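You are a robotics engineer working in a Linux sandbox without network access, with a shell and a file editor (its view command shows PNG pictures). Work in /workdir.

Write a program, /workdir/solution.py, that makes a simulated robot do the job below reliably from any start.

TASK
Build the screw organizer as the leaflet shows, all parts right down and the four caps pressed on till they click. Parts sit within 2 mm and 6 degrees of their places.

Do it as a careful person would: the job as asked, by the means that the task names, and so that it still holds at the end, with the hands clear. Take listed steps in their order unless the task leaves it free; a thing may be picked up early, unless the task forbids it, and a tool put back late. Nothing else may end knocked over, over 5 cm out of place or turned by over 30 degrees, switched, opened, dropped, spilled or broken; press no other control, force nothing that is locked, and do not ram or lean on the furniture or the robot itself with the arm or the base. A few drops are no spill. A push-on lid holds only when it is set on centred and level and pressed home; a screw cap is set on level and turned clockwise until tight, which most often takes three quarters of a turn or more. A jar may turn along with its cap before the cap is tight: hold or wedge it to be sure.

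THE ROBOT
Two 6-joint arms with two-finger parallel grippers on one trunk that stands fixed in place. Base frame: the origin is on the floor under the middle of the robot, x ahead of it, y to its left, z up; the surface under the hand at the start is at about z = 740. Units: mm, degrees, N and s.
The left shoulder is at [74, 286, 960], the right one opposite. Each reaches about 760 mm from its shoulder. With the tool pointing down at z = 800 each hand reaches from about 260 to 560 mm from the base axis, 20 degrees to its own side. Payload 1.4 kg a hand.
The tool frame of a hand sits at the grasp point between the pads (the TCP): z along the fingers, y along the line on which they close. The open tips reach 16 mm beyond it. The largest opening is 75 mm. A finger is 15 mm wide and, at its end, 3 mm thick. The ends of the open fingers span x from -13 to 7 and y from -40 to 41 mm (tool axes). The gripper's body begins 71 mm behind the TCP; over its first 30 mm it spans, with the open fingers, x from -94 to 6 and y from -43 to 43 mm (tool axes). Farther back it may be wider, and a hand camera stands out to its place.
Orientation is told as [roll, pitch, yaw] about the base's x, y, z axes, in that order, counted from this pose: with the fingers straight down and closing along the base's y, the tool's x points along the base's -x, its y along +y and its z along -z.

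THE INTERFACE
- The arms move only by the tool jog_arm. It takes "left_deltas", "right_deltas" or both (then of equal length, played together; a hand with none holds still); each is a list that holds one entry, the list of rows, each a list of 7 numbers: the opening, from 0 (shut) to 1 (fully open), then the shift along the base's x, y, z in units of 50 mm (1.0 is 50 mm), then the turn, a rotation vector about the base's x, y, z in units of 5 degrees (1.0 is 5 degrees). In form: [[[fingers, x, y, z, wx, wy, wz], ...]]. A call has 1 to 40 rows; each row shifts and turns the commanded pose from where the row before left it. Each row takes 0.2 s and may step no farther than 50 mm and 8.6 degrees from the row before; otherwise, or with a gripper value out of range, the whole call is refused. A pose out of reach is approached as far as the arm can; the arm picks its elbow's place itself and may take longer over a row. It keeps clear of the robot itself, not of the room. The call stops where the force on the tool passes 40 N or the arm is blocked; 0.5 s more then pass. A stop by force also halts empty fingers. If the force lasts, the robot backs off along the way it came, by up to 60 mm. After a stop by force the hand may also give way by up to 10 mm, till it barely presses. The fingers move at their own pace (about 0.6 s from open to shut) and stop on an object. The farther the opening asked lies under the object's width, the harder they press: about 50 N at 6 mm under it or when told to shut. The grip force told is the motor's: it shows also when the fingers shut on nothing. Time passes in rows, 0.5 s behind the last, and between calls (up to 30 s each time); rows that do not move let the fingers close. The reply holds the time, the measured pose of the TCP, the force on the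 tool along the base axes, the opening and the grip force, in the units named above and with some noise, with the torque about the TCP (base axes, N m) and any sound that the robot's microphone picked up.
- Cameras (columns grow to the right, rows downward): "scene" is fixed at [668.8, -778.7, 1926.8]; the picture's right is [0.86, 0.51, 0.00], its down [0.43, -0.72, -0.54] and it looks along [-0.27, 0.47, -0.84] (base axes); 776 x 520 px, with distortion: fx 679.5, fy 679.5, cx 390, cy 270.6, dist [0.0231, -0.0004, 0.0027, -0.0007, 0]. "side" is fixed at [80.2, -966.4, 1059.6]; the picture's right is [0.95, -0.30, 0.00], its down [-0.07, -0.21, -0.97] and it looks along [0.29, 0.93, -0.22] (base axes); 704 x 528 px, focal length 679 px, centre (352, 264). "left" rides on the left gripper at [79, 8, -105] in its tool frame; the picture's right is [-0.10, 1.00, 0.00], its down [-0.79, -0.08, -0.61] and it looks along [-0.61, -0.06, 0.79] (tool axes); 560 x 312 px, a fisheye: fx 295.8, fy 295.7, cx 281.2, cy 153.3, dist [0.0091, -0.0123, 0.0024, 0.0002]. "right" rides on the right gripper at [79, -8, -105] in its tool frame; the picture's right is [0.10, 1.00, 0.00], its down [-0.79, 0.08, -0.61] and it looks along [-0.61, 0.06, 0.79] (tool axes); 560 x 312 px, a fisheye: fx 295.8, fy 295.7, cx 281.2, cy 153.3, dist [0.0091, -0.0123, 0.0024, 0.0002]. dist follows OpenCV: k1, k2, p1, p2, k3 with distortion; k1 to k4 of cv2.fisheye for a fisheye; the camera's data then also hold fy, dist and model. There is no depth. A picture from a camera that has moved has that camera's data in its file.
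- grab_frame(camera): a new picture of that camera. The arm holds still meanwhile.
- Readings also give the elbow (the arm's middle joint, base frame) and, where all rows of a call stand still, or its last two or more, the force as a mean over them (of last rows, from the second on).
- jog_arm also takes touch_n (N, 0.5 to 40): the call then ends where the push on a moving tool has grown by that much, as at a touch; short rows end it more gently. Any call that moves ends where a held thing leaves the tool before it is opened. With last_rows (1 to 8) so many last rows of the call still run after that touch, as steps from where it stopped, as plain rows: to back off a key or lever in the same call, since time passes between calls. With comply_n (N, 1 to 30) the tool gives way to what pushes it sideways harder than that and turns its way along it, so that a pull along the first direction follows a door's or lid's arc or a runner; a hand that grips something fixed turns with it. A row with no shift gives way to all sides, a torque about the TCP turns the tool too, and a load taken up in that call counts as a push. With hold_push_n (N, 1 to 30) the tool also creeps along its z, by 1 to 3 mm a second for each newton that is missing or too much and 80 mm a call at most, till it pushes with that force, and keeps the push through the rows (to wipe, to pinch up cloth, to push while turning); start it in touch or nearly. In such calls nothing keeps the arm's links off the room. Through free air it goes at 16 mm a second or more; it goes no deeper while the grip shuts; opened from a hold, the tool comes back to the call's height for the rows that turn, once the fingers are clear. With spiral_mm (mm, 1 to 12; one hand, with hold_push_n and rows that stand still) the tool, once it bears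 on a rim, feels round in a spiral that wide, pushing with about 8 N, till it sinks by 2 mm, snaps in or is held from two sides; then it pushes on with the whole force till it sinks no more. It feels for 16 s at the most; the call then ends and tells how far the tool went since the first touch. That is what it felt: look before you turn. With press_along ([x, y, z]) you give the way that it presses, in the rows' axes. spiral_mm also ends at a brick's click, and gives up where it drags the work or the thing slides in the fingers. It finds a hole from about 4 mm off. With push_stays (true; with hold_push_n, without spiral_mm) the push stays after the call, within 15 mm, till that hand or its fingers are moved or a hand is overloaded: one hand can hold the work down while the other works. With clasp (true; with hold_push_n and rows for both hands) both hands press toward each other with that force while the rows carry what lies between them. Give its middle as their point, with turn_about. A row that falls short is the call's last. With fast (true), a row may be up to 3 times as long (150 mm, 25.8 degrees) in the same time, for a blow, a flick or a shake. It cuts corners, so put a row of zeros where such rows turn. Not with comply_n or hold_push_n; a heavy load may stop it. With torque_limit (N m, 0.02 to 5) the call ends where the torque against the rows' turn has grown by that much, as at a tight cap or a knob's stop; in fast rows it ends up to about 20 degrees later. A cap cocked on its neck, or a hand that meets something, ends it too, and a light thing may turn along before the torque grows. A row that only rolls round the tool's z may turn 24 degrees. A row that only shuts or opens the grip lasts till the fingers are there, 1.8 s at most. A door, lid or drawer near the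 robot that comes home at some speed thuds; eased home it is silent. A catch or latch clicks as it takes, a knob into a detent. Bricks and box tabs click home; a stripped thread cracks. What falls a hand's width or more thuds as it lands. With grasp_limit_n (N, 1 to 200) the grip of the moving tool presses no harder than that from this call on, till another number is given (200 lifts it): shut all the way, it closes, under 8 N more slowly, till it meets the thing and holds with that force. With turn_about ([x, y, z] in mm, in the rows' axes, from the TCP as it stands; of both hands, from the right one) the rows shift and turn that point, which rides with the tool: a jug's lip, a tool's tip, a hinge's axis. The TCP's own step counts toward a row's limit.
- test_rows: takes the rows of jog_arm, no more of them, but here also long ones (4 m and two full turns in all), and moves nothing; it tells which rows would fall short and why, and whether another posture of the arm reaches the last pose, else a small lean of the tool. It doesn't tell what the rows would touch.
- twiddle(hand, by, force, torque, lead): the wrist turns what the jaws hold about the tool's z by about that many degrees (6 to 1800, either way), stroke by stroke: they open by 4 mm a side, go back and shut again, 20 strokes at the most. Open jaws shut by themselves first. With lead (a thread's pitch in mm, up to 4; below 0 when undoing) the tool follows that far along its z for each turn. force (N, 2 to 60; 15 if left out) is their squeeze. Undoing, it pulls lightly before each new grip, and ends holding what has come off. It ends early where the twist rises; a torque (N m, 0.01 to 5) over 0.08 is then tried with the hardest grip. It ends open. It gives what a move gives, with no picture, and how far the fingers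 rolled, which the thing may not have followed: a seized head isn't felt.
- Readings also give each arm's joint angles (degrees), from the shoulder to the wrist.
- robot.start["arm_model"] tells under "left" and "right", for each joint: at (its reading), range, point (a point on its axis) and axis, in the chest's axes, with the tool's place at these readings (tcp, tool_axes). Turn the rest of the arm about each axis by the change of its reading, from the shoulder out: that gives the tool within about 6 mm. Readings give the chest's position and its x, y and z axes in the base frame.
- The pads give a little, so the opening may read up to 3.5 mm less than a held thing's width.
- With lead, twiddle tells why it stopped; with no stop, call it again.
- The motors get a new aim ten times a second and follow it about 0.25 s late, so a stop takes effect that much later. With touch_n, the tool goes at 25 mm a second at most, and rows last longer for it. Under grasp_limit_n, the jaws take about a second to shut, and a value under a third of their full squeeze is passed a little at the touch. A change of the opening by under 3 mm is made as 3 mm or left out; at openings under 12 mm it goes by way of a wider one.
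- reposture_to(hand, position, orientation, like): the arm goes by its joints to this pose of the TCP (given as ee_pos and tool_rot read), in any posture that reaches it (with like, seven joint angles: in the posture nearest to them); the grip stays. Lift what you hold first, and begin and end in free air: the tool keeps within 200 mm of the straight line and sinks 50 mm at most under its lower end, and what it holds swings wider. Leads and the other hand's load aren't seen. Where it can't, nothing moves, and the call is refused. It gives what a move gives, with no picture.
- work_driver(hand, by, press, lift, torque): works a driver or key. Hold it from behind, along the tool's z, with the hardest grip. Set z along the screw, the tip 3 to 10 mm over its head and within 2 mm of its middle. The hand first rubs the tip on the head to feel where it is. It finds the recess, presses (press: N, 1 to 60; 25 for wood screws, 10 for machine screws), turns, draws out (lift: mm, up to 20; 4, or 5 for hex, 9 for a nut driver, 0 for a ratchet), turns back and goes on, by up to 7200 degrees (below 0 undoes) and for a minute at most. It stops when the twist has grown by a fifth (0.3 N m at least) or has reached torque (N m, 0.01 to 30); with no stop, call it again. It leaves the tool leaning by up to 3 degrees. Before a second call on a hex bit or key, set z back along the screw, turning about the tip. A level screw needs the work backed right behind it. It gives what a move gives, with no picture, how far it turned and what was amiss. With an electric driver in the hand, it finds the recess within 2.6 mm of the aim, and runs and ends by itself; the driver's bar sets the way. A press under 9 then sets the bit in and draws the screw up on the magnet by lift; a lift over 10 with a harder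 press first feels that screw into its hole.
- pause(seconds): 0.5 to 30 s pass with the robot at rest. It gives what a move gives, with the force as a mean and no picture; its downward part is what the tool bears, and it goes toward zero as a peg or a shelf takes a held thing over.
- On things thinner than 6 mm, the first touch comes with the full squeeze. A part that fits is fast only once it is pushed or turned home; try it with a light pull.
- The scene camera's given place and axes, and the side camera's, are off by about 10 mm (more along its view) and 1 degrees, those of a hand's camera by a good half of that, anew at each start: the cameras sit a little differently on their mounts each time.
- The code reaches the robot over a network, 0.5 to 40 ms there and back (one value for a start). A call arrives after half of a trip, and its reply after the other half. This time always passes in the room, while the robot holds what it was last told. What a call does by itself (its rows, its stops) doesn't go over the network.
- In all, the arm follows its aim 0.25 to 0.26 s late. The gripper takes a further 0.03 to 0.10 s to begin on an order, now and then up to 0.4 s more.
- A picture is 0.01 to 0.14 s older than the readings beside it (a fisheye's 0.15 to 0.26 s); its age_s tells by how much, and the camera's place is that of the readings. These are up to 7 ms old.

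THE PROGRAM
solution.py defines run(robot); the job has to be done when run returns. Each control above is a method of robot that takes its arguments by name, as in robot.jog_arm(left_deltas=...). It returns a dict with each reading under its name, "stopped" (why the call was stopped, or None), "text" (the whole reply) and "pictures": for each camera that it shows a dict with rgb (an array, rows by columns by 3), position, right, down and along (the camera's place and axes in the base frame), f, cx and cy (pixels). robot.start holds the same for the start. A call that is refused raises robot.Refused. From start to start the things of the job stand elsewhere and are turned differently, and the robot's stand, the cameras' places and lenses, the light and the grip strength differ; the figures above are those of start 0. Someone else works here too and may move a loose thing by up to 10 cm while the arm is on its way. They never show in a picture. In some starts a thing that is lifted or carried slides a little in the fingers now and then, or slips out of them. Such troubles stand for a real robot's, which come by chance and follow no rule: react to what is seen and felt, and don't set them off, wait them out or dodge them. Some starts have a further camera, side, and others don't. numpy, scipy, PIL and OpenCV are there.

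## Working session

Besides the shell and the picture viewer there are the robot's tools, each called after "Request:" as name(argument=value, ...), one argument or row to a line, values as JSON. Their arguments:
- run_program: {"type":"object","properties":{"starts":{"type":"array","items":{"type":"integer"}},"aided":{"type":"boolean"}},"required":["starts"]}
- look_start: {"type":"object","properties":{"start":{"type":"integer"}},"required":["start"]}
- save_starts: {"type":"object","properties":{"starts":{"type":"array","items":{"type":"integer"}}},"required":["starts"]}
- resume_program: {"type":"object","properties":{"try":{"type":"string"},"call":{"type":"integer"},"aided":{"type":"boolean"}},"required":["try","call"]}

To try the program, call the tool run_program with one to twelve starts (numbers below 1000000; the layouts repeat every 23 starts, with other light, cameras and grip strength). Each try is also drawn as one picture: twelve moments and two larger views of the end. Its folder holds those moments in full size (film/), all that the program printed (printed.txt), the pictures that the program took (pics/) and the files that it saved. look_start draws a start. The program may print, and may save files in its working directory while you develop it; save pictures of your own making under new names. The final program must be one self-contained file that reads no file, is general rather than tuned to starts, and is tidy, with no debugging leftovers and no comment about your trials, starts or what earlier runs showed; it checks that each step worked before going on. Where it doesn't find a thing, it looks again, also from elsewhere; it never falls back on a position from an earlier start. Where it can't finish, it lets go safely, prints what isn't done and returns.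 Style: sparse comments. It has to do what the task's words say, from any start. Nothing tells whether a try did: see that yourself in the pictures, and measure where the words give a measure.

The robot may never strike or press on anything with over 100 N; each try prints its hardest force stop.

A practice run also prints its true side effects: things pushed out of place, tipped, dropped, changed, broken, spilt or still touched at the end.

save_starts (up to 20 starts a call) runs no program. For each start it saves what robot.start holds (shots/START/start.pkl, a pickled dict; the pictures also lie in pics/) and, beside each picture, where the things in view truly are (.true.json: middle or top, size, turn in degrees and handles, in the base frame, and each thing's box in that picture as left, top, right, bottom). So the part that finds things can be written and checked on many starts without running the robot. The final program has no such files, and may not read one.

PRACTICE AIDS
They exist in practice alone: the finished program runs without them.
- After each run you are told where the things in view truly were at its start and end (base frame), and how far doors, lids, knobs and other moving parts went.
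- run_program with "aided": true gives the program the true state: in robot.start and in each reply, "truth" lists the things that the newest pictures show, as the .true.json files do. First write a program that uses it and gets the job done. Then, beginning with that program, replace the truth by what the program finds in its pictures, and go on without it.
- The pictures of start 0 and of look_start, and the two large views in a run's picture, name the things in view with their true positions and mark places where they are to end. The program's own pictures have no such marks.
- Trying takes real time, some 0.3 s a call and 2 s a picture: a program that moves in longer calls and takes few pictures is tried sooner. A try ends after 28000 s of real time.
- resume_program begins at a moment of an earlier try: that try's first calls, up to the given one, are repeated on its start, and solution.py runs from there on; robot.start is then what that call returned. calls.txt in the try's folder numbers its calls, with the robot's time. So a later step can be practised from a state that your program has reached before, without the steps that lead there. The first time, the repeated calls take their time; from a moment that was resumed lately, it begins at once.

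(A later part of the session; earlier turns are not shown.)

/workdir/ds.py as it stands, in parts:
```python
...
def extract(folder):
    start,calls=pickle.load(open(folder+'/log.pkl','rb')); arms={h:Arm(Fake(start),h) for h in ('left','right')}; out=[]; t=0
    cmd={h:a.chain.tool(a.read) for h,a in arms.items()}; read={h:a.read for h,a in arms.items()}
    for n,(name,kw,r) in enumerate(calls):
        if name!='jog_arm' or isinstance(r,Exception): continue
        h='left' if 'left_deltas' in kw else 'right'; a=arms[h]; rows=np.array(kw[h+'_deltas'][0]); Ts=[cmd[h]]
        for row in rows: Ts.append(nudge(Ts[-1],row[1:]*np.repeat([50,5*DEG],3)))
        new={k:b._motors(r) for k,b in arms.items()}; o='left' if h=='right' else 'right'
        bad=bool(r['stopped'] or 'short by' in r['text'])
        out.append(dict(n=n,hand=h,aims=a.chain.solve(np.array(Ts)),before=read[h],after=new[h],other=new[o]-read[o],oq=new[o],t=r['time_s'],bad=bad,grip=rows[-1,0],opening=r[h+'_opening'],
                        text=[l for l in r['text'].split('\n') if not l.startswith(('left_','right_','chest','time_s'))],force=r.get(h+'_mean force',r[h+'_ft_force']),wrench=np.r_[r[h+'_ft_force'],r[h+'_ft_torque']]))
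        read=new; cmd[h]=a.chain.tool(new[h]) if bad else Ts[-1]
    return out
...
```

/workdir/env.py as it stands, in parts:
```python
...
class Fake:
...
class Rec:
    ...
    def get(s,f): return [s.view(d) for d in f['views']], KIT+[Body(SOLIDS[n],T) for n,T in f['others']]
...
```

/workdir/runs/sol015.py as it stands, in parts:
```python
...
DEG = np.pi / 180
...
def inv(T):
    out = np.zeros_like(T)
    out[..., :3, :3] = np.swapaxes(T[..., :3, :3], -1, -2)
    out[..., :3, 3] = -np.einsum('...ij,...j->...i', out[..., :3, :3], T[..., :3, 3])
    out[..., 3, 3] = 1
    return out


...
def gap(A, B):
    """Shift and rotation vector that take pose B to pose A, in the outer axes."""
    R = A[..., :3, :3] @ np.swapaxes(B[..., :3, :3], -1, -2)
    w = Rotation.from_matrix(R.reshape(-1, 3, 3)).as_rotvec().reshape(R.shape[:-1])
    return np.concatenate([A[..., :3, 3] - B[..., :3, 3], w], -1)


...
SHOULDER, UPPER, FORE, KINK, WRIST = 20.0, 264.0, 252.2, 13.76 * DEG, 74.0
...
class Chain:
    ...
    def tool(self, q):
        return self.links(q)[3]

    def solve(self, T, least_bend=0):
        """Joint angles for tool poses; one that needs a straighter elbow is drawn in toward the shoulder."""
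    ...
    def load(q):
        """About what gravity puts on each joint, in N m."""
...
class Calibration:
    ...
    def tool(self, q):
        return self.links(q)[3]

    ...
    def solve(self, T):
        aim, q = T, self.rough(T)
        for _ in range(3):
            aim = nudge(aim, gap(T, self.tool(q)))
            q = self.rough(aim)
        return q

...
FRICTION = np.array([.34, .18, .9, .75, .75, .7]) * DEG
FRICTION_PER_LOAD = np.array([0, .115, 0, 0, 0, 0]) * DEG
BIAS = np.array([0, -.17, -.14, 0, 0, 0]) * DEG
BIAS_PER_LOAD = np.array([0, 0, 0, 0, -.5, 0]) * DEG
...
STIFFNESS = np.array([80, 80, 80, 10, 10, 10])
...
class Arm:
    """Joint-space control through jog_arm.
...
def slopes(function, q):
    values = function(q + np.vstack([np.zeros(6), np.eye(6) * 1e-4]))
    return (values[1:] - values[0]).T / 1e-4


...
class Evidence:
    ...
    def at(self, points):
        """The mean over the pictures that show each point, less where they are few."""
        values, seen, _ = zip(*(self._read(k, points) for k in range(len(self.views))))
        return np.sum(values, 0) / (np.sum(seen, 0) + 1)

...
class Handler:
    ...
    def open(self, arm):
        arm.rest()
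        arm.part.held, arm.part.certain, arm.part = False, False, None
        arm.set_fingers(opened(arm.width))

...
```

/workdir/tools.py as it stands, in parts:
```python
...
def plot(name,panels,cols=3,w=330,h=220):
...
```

View /workdir/v/a.png

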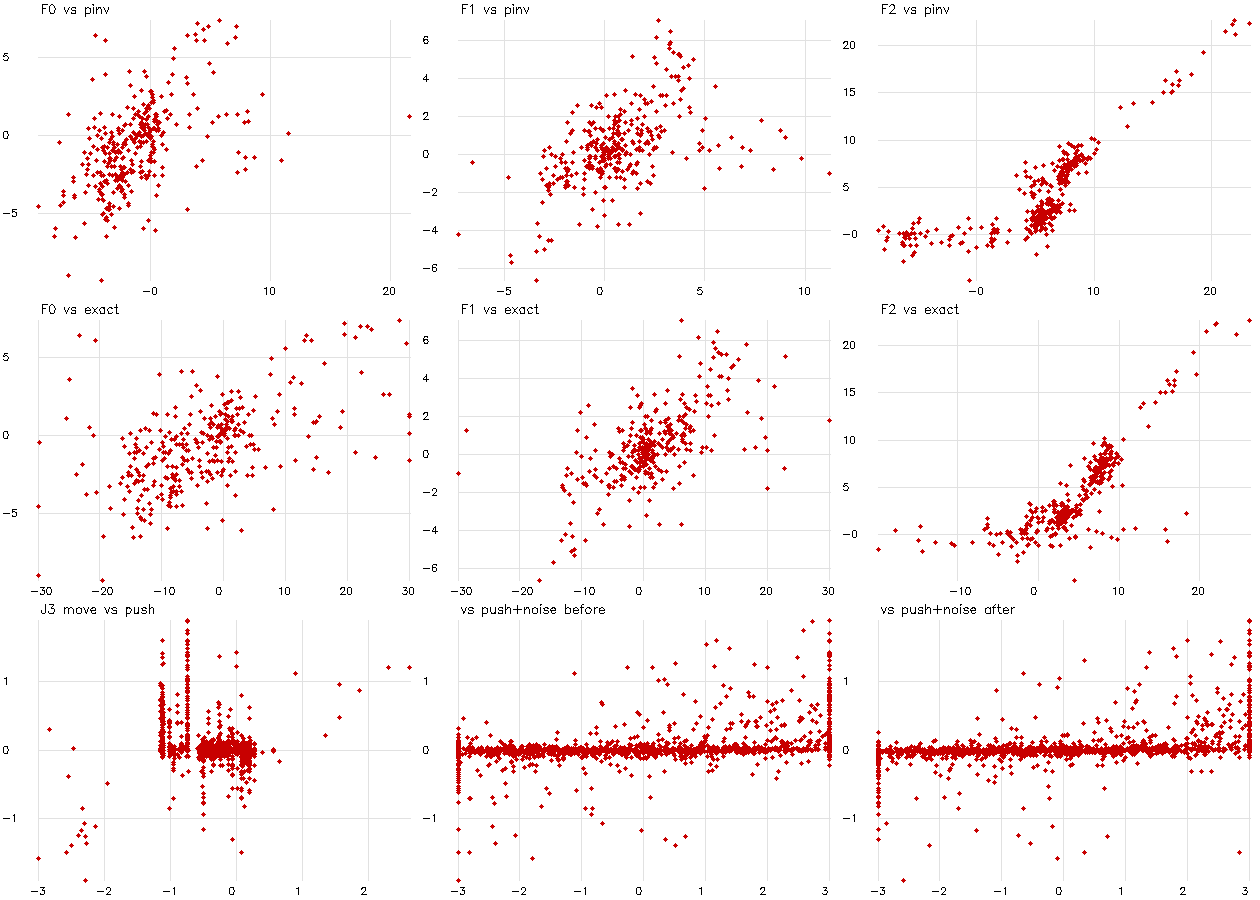

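```bash
cd /workdir; cat > t63.py <<'E'
from env import *
D=pickle.load(open('ds015.pkl','rb')); ch={h:Arm(Fake(load(0)),h).chain for h in ('left','right')}
P=[]
for name,h in [('015_start'+a[:2],'left' if a[2]=='l' else 'right') for a in sys.argv[1:]]:
    L=[c for c in D[name] if c['hand']==h]; C=ch[h]; n=[];N=[];E=[];B=[]
    for c in L:
        q=c['after']; T=C.tool(q); J=slopes(lambda q:gap(C.tool(q),T),q)*np.r_[[.001]*3,1,1,1][:,None]
        e=c['aims'][-1]-q; Pi=-np.linalg.pinv(J[:3].T); F=Pi@(STIFFNESS*e)
        K=Pi@np.diag(STIFFNESS)@np.linalg.inv(J)[:,:3]/1000
        n.append(c['n']); N.append((J.T@np.r_[c['wrench'][:3],0,0,0])[2]/-80/DEG); E.append(e[2]/DEG); B.append((q[2]-KINK)/DEG)
    bad=[c['n'] for c in L if c['bad']]
    P.append((name+h+' blue: torque3 - (aim-read), red aim-read, green bend/50',[(n,np.clip(E,-3,3),0),(n,np.clip(np.array(N)-E,-3,3),0),(n,np.array(B)/50-5,1),(bad+[0],[3]*len(bad)+[3],0)]))
plot('a',P,1,1400,260)
E
python t63.py 70r 74l 78l 80l 77r
```

```text
(no output)
```

View /workdir/v/a.png

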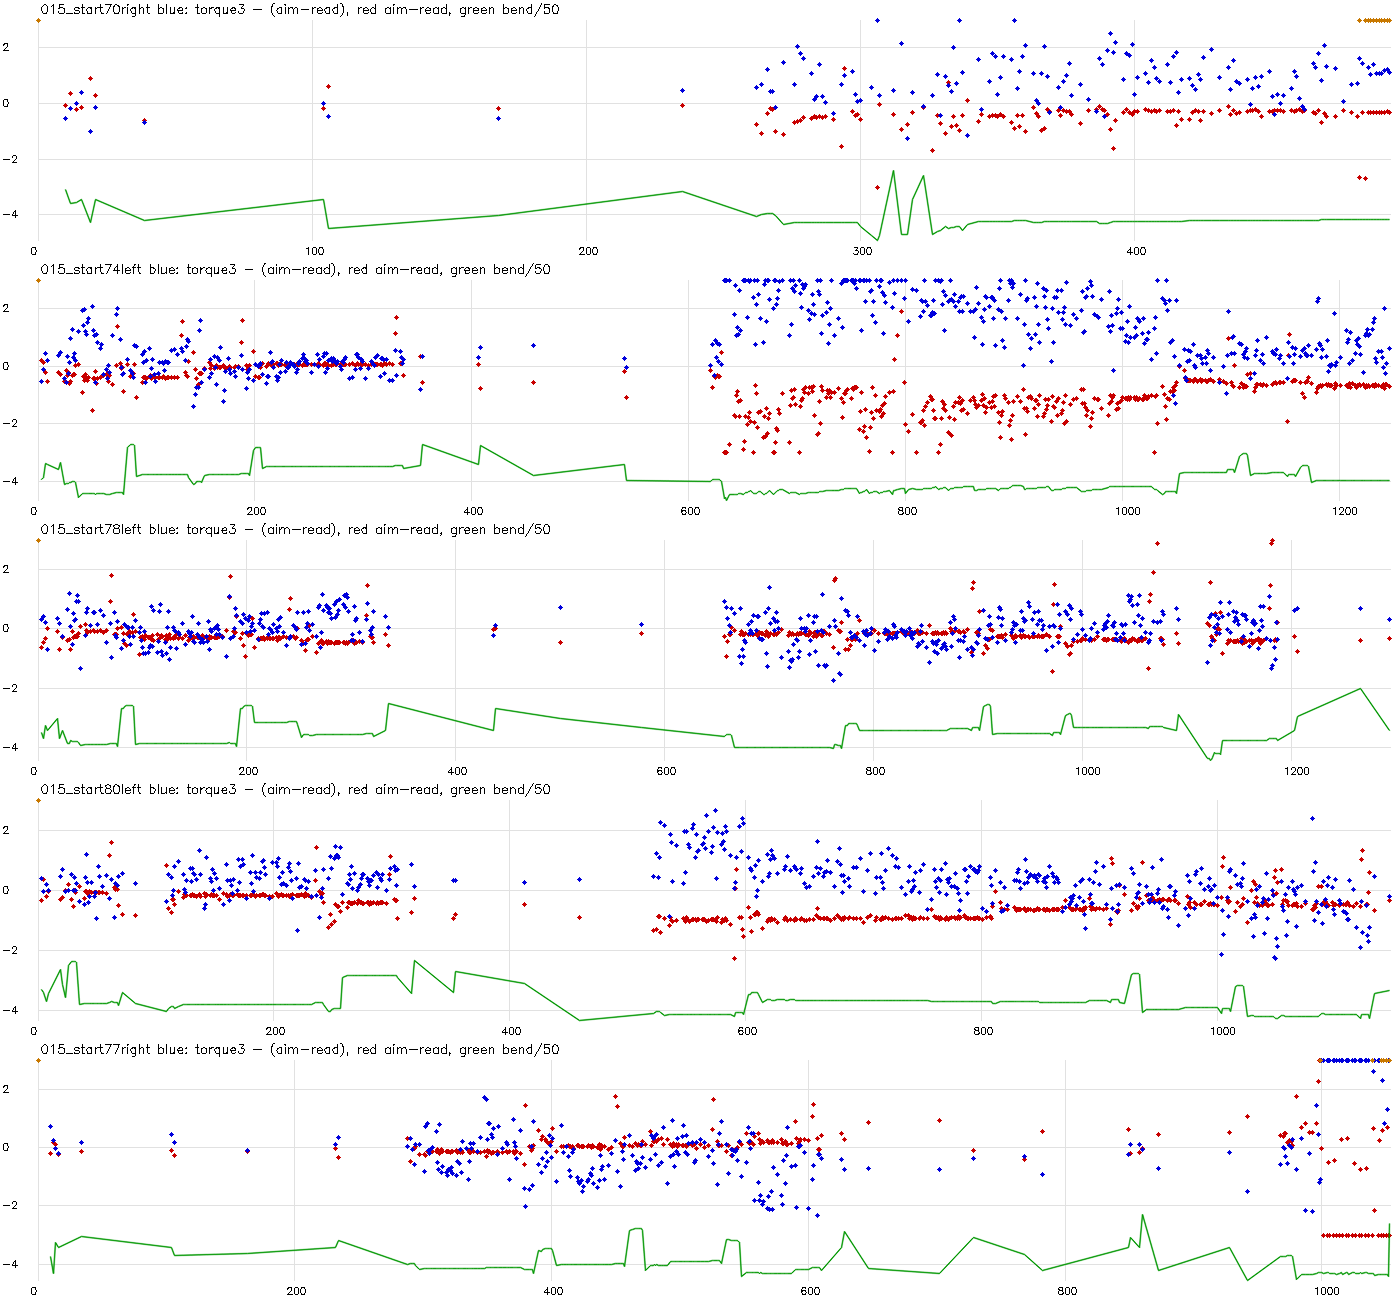

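```bash
cd /workdir; python ds.py 014; cat > t64.py <<'E'
from env import *
from scipy.optimize import least_squares
D={**pickle.load(open('ds015.pkl','rb')),**pickle.load(open('ds014.pkl','rb'))}; ch={h:Arm(Fake(load(0)),h).chain for h in ('left','right')}
Js=[];dE=[];dW=[];Q=[]
for name,L in D.items():
    prev={}; ok={'left':True,'right':True}
    for c in L:
        h=c['hand']; p=prev.get(h); prev[h]=c; ok[h]&=not c['bad']
        if p is None or not ok[h]: continue
        de=(c['aims'][-1]-c['after'])-(p['aims'][-1]-p['after'])
        if abs(c['after']-p['after']).max()<2*DEG and abs(de).max()>0.7*DEG and c['t']-p['t']<4 and c['after'][2]-KINK>45*DEG:
            q=c['after']; C=ch[h]; T=C.tool(q); Js.append(slopes(lambda q:gap(C.tool(q),T),q)*np.r_[[.001]*3,1,1,1][:,None]); dE.append(de); dW.append(c['wrench']-p['wrench']); Q.append(q)
Js,dE,dW,Q=map(np.array,(Js,dE,dW,Q)); print(len(Js))
def model(p):
    K=np.r_[p[:3],p[3],p[3],p[3]]; S=np.diag(np.r_[[p[4]**2]*3,[p[5]**2]*3]); w=np.r_[1,1,1,[p[6]]*3]
    A=Js*w; return -np.linalg.solve(A@A.transpose(0,2,1)+S,(A@(K*dE*w)[...,None]))[...,0]
sc=np.r_[1,1,1,10,10,10]
for x0 in ([80,80,80,10,.02,.5,1],[80,80,80,10,.05,.05,1],[80,80,80,10,.05,1,3]):
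    r=least_squares(lambda p:((model(p)-dW)*sc).ravel(),x0,loss='soft_l1'); print(r.x.round(3).tolist(),r.cost,(model(r.x)-dW).std(0),dW.std(0))
M=model(r.x); plot('a',[('w%d'%k,[(M[:,k],dW[:,k],0)]) for k in range(6)],3,420,300)
E
python t64.py
```

```text
650
[31.063, 56.654, 59.444, 13.044, 0.079, 2.116, -0.695] 2590.058099620328 [2.5  1.77 2.39 0.09 0.09 0.04] [3.69 2.52 5.45 0.09 0.09 0.05]
[-3.54, 17.899, 0.924, 0.738, -0.006, 6.212, 17.276] 4097.971354012525 [3.63 2.48 4.35 0.09 0.09 0.05] [3.69 2.52 5.45 0.09 0.09 0.05]
[32.397, 52.726, 135.01, 0.321, 0.05, 6.974, -1.828] 2635.341705943485 [3.09 2.22 1.53 0.09 0.09 0.05] [3.69 2.52 5.45 0.09 0.09 0.05]
```

View /workdir/v/a.png

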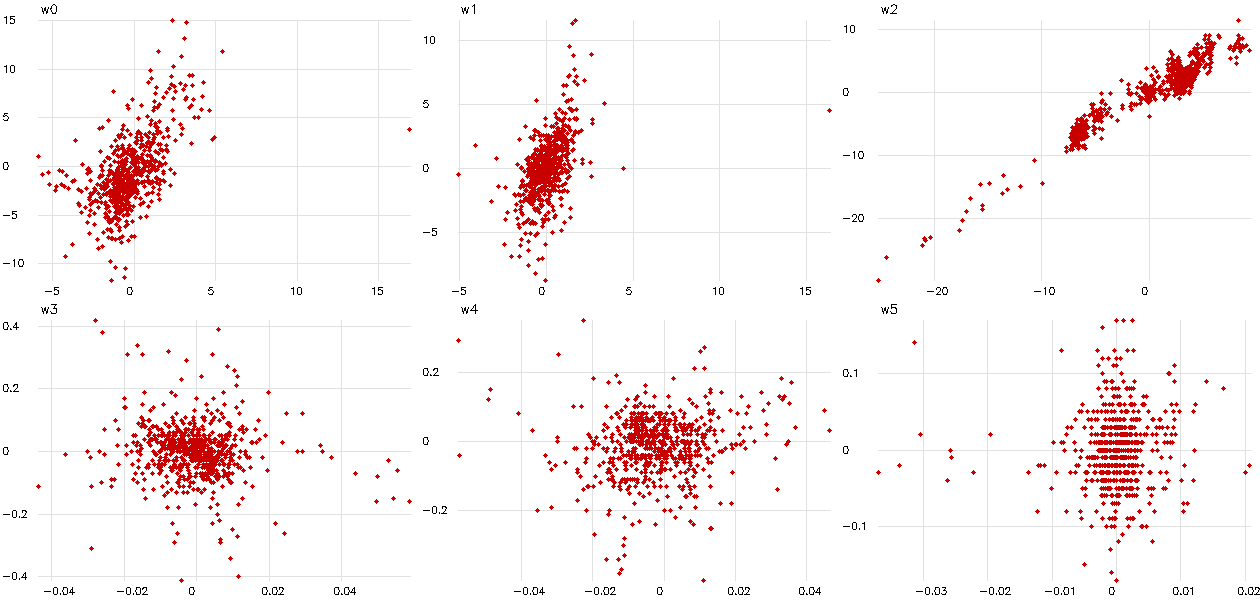

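```bash
cd /workdir; cat > t65.py <<'E'
from env import *
D={**pickle.load(open('ds015.pkl','rb')),**pickle.load(open('ds014.pkl','rb'))}; ch={h:Arm(Fake(load(0)),h).chain for h in ('left','right')}
def moves(name,h):
    C=ch[h]; out=[]; rows=0
    for c in D[name]:
        if c['hand']!=h: continue
        if c['bad']: break
        A=c['aims']; rows+=len(A)-1
        if len(A)>5 and abs(A[-2]-A[-4]).max()<1e-6 and abs(A[-1]-A[-2]).max()>.1*DEG:
            way=np.sign(A[-2]-A[-1])*(abs(A[-2]-A[-1])>.05*DEG); q=c['after']; load_=C.load(q)
            # how far each joint went in its last direction
            gone=np.zeros(6)
            for j in range(6):
                k=len(A)-4
                while k>0 and (A[k,j]-A[k-1,j])*way[j]>-.05*DEG: k-=1
                gone[j]=(q[j]-(A[k,j] if k else c['before'][j]))*way[j]
            T=C.tool(q); J=slopes(lambda q:gap(C.tool(q),T),q)
            out.append(dict(n=c['n'],t=c['t'],rows=rows,way=way,far=(gone>.8*DEG)&(way!=0),e=A[-2]-q,q=q,load=load_,J=J,w=c['wrench'],rest=A[-1]-q))
    return out
if __name__=='__main__':
  P=[]
  for a in sys.argv[1:]:
    M=moves('015_start'+a[:2],'left' if a[2]=='l' else 'right'); M=[m for m in M if m['far'][1:4].all() and m['q'][2]-KINK>22*DEG]
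    r=np.array([BIAS+BIAS_PER_LOAD*m['load']+m['way']*(FRICTION+FRICTION_PER_LOAD*abs(m['load']))-m['e'] for m in M]); n=[m['n'] for m in M]
    J=np.array([m['J'] for m in M]); q=np.array([m['q'] for m in M])
    # radial wrist offset from the elbow alone
    rad=-r[:,2]*UPPER*FORE*np.sin(q[:,2]-KINK)/np.sqrt(UPPER**2+FORE**2+2*UPPER*FORE*np.cos(q[:,2]-KINK))
    P.append((a+' radial mm from elbow',[(n,rad.clip(-5,5),0),([0,1300],[0,0],1)]))
    P.append((a+' resid J3 vs bend',[((q[:,2]-KINK)/DEG,(r[:,2]/DEG).clip(-3,3),0),([20,140],[0,0],1)]))
    P.append((a+' resid J4',[(n,(r[:,3]/DEG).clip(-2,2),0),([0,1300],[0,0],1)]))
  plot('a',P,3,450,200)
E
python t65.py 70r 74l 78l 80l 77r 71l 71r
```

```text
(no output)
```

View /workdir/v/a.png

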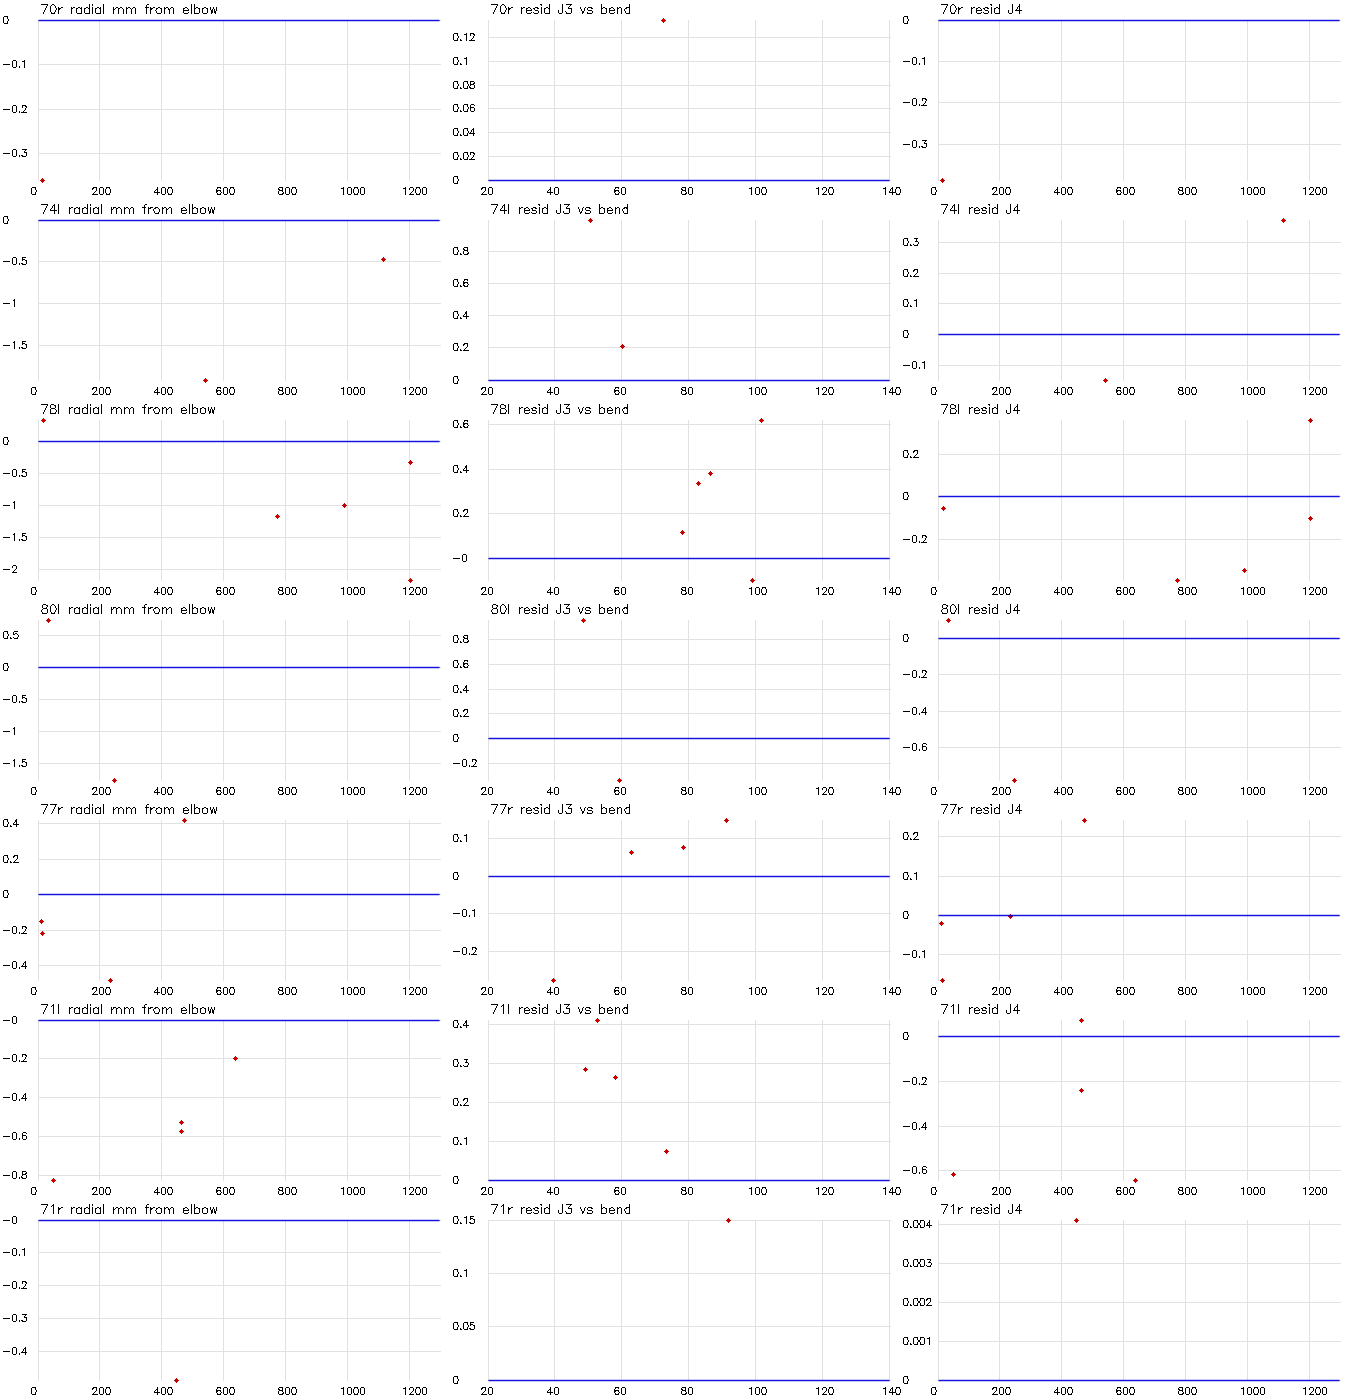

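```bash
cd /workdir; python - <<'E'
s=open('t65.py').read()
i=s.index('            # how far'); j=s.index('            T=C.tool(q)')
s=s[:i]+"            gone=(q-c['before'])*way\n"+s[j:]
s=s.replace("m['far'][1:4].all()","m['far'][2]").replace("P.append((a+' resid J4',[(n,(r[:,3]/DEG).clip(-2,2),0),([0,1300],[0,0],1)]))","f=np.array([m['far'] for m in M]); n=np.array(n); P.append((a+' resid J1 r, J5 b, J6 g',[(n[f[:,k]],(r[f[:,k],k]/DEG).clip(-2,2),0) for k in (0,4,5)]+[([0,1300],[0,0],1)]))")
open('t65.py','w').write(s)
E
python t65.py 70r 74l 78l 80l 77r 72l
```

```text
(no output)
```

View /workdir/v/a.png

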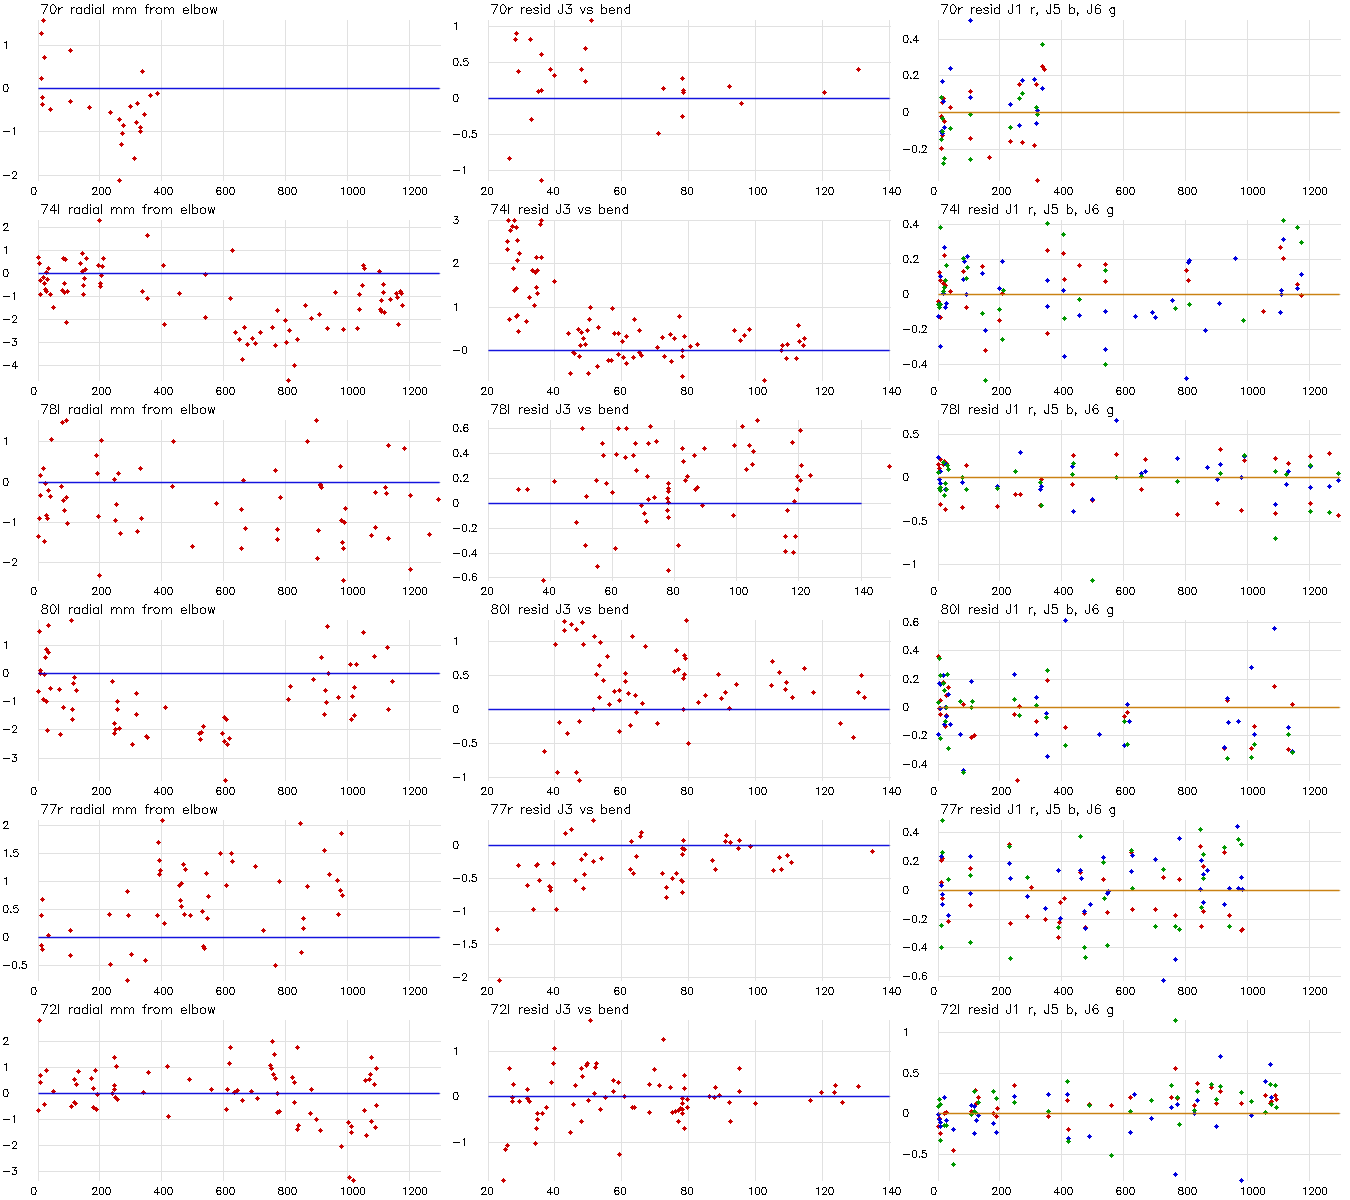

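```bash
cd /workdir; sed -n 100,103p runs/015_start74/calls.txt | cut -c1-300; cat > t66.py <<'E'
from t65 import *
out={}
for name in D:
    if not name.startswith('015'): continue
    start,calls=pickle.load(open('runs/'+name+'/log.pkl','rb'))
    for h in ('left','right'):
        M=[m for m in moves(name,h) if m['far'][2] and m['q'][2]-KINK>22*DEG]
        for dec in (2,3,4):
            acc=np.zeros(6); at={}
            for n,(nm,kw,r) in enumerate(calls):
                if h+'_deltas' in kw:
                    rows=np.array(kw[h+'_deltas'][0])[:,1:]; acc=acc+((rows.round(dec)-rows)*np.repeat([50,5*DEG],3)).sum(0); at[n]=acc
            for m in M:
                r=BIAS+BIAS_PER_LOAD*m['load']+m['way']*(FRICTION+FRICTION_PER_LOAD*abs(m['load']))-m['e']
                out.setdefault(dec,[]).append((r[2],np.linalg.solve(m['J'],at[m['n']])[2]))
for dec,v in out.items(): v=np.array(v)/DEG; print(dec,len(v),v.std(0),np.corrcoef(v.T)[0,1],np.polyfit(v[:,1],v[:,0],1))
E
python t66.py
```

```text
100 166.4 s jog_arm
101 167.6 s jog_arm
102 167.6 s grab_frame
103 167.6 s grab_frame
2 1201 [0.61 2.01] -0.05666055460648222 [-0.02  0.08]
3 1201 [0.61 0.21] -0.412705603108195 [-1.22  0.04]
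4 1201 [0.61 0.02] -0.0689490287485151 [-2.76  0.09]
```

```bash
cd /workdir; cat > t66.py <<'E'
from t65 import *
out={}
def sig(x,n): 
    m=10.**(np.floor(np.log10(abs(x)+1e-30))-n+1); return np.round(x/m)*m
def step(s): return lambda x:np.round(x/s)*s
F={'r3':step(.001),'r.002':step(.002),'r.0002':step(.0002),'r.004':step(.004),'r.005':step(.005),'r.02':step(.02),'trunc3':lambda x:np.trunc(x*1e3)/1e3,'sig3':lambda x:sig(x,3),'f16':lambda x:np.float16(x).astype(float),
   'dead.002':lambda x:x*(abs(x)>.002),'dead.01':lambda x:x*(abs(x)>.01)}
for name in D:
    if not name.startswith('015'): continue
    start,calls=pickle.load(open('runs/'+name+'/log.pkl','rb'))
    for h in ('left','right'):
        M=[m for m in moves(name,h) if m['far'][2] and m['q'][2]-KINK>22*DEG]
        for dec,f in F.items():
            acc=np.zeros(6); at={}
            for n,(nm,kw,r) in enumerate(calls):
                if h+'_deltas' in kw:
                    rows=np.array(kw[h+'_deltas'][0])[:,1:]; acc=acc+((f(rows)-rows)*np.repeat([50,5*DEG],3)).sum(0); at[n]=acc
            for m in M:
                r=BIAS+BIAS_PER_LOAD*m['load']+m['way']*(FRICTION+FRICTION_PER_LOAD*abs(m['load']))-m['e']
                out.setdefault(dec,[]).append((r[2],np.linalg.solve(m['J'],at[m['n']]*[1,1,1,0,0,0])[2],np.linalg.solve(m['J'],at[m['n']]*[0,0,0,1,1,1])[2]))
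for dec,v in out.items(): v=np.array(v)/DEG; print(dec,len(v),v.std(0),np.corrcoef(v.T)[0,1:],np.linalg.lstsq(v[:,1:],v[:,0],rcond=None)[0])
E
python t66.py
```

```text
r3 1201 [0.61 0.18 0.07] [-0.43 -0.1 ] [-1.43 -0.32]
r.002 1201 [0.61 0.43 0.18] [0.73 0.18] [1.03 0.27]
r.0002 1201 [0.61 0.03 0.02] [ 0.19 -0.25] [ 2.47 -8.58]
r.004 1201 [0.61 0.71 0.25] [-0.01 -0.11] [-0.03 -0.18]
r.005 1201 [0.61 0.89 0.49] [ 0.01 -0.08] [ 0.   -0.14]
r.02 1201 [0.61 3.43 1.68] [-0.31 -0.11] [-0.06 -0.05]
trunc3 1201 [0.61 0.73 0.19] [ 0.24 -0.01] [0.14 0.43]
sig3 1201 [0.61 0.11 0.18] [-0.45 -0.03] [-2.61  0.18]
f16 1201 [0.61 0.02 0.02] [-0.    0.06] [-1.53  1.05]
dead.002 1201 [0.61 0.25 0.05] [0.01 0.2 ] [-0.15  2.57]
dead.01 1201 [0.61 3.46 0.62] [-0.07  0.24] [0.03 0.35]
```

```bash
cd /workdir; cat > t66.py <<'E'
from t65 import *
out={}
def step(s): return lambda x:np.round(x/s)*s
F={'none':lambda x:x*1.0000001,'.01deg':step(.002),'.1deg':step(.02),'.001deg':step(.0002),'1e-3rad':step(1e-3/(5*DEG)),'1e-4rad':step(1e-4/(5*DEG)),'.05deg':step(.01),'.02':step(.004),'r3':step(.001),
   'cum.01':lambda x:np.diff(step(.002)(np.cumsum(x,0)),axis=0,prepend=0)}
for name in D:
    if not name.startswith('015'): continue
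    start,calls=pickle.load(open('runs/'+name+'/log.pkl','rb'))
    for h in ('left','right'):
        M=[m for m in moves(name,h) if m['q'][2]-KINK>22*DEG]
        for dec,f in F.items():
            acc=np.zeros(9); at={}
            for n,(nm,kw,r) in enumerate(calls):
                if h+'_deltas' in kw:
                    rows=np.array(kw[h+'_deltas'][0])[:,1:]; acc=acc+np.r_[(step(.002)(rows)-rows)[:,:3].sum(0)*50,(f(rows)-rows)[:,3:].sum(0)*5*DEG,(f(rows)-rows)[:,:3].sum(0)*50]; at[n]=acc
            for m in M:
                r=BIAS+BIAS_PER_LOAD*m['load']+m['way']*(FRICTION+FRICTION_PER_LOAD*abs(m['load']))-m['e']; a=at[m['n']]
                for j in np.flatnonzero(m['far']):
                    out.setdefault(dec,[]).append((r[j],np.linalg.solve(m['J'],a[:6]*[1,1,1,0,0,0])[j],np.linalg.solve(m['J'],a[:6]*[0,0,0,1,1,1])[j],np.linalg.solve(m['J'],np.r_[a[6:]-a[:3],0,0,0])[j]))
for dec,v in out.items():
    v=np.array(v)/DEG; v=v[abs(v[:,0]-v[:,1])<1.5]; print(dec,len(v),v.std(0).round(3).tolist(),np.linalg.lstsq(v[:,1:],v[:,0],rcond=None)[0],'%.4f %.4f'%((v[:,0]-v[:,1]).std(),(v[:,0]-v[:,1]-v[:,2]).std()))
E
python t66.py
```

```text
none 5518 [0.408, 0.263, 0.0, 0.263] [-1933.4   -794.92 -1934.42] 0.3090 0.3090
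.01deg 5518 [0.408, 0.263, 0.138, 0.0] [1.  0.3 0. ] 0.3090 0.3216
.1deg 5518 [0.408, 0.263, 1.326, 2.295] [ 1.01  0.01 -0.  ] 0.3090 1.3547
.001deg 5518 [0.408, 0.263, 0.012, 0.261] [ 1.52 -2.62  0.53] 0.3090 0.3106
1e-3rad 5518 [0.408, 0.263, 0.69, 1.277] [ 1.03 -0.02  0.02] 0.3090 0.7661
1e-4rad 5518 [0.408, 0.263, 0.065, 0.266] [ 1.    0.12 -0.02] 0.3090 0.3141
.05deg 5518 [0.408, 0.263, 0.639, 1.277] [ 1.   -0.01 -0.02] 0.3090 0.7098
.02 5518 [0.408, 0.263, 0.197, 0.563] [ 1.04 -0.12  0.03] 0.3090 0.3781
r3 5518 [0.408, 0.263, 0.054, 0.339] [ 1.06 -0.44  0.04] 0.3090 0.3179
cum.01 5518 [0.408, 0.263, 0.057, 0.251] [1.19 0.19 0.2 ] 0.3090 0.3109
```

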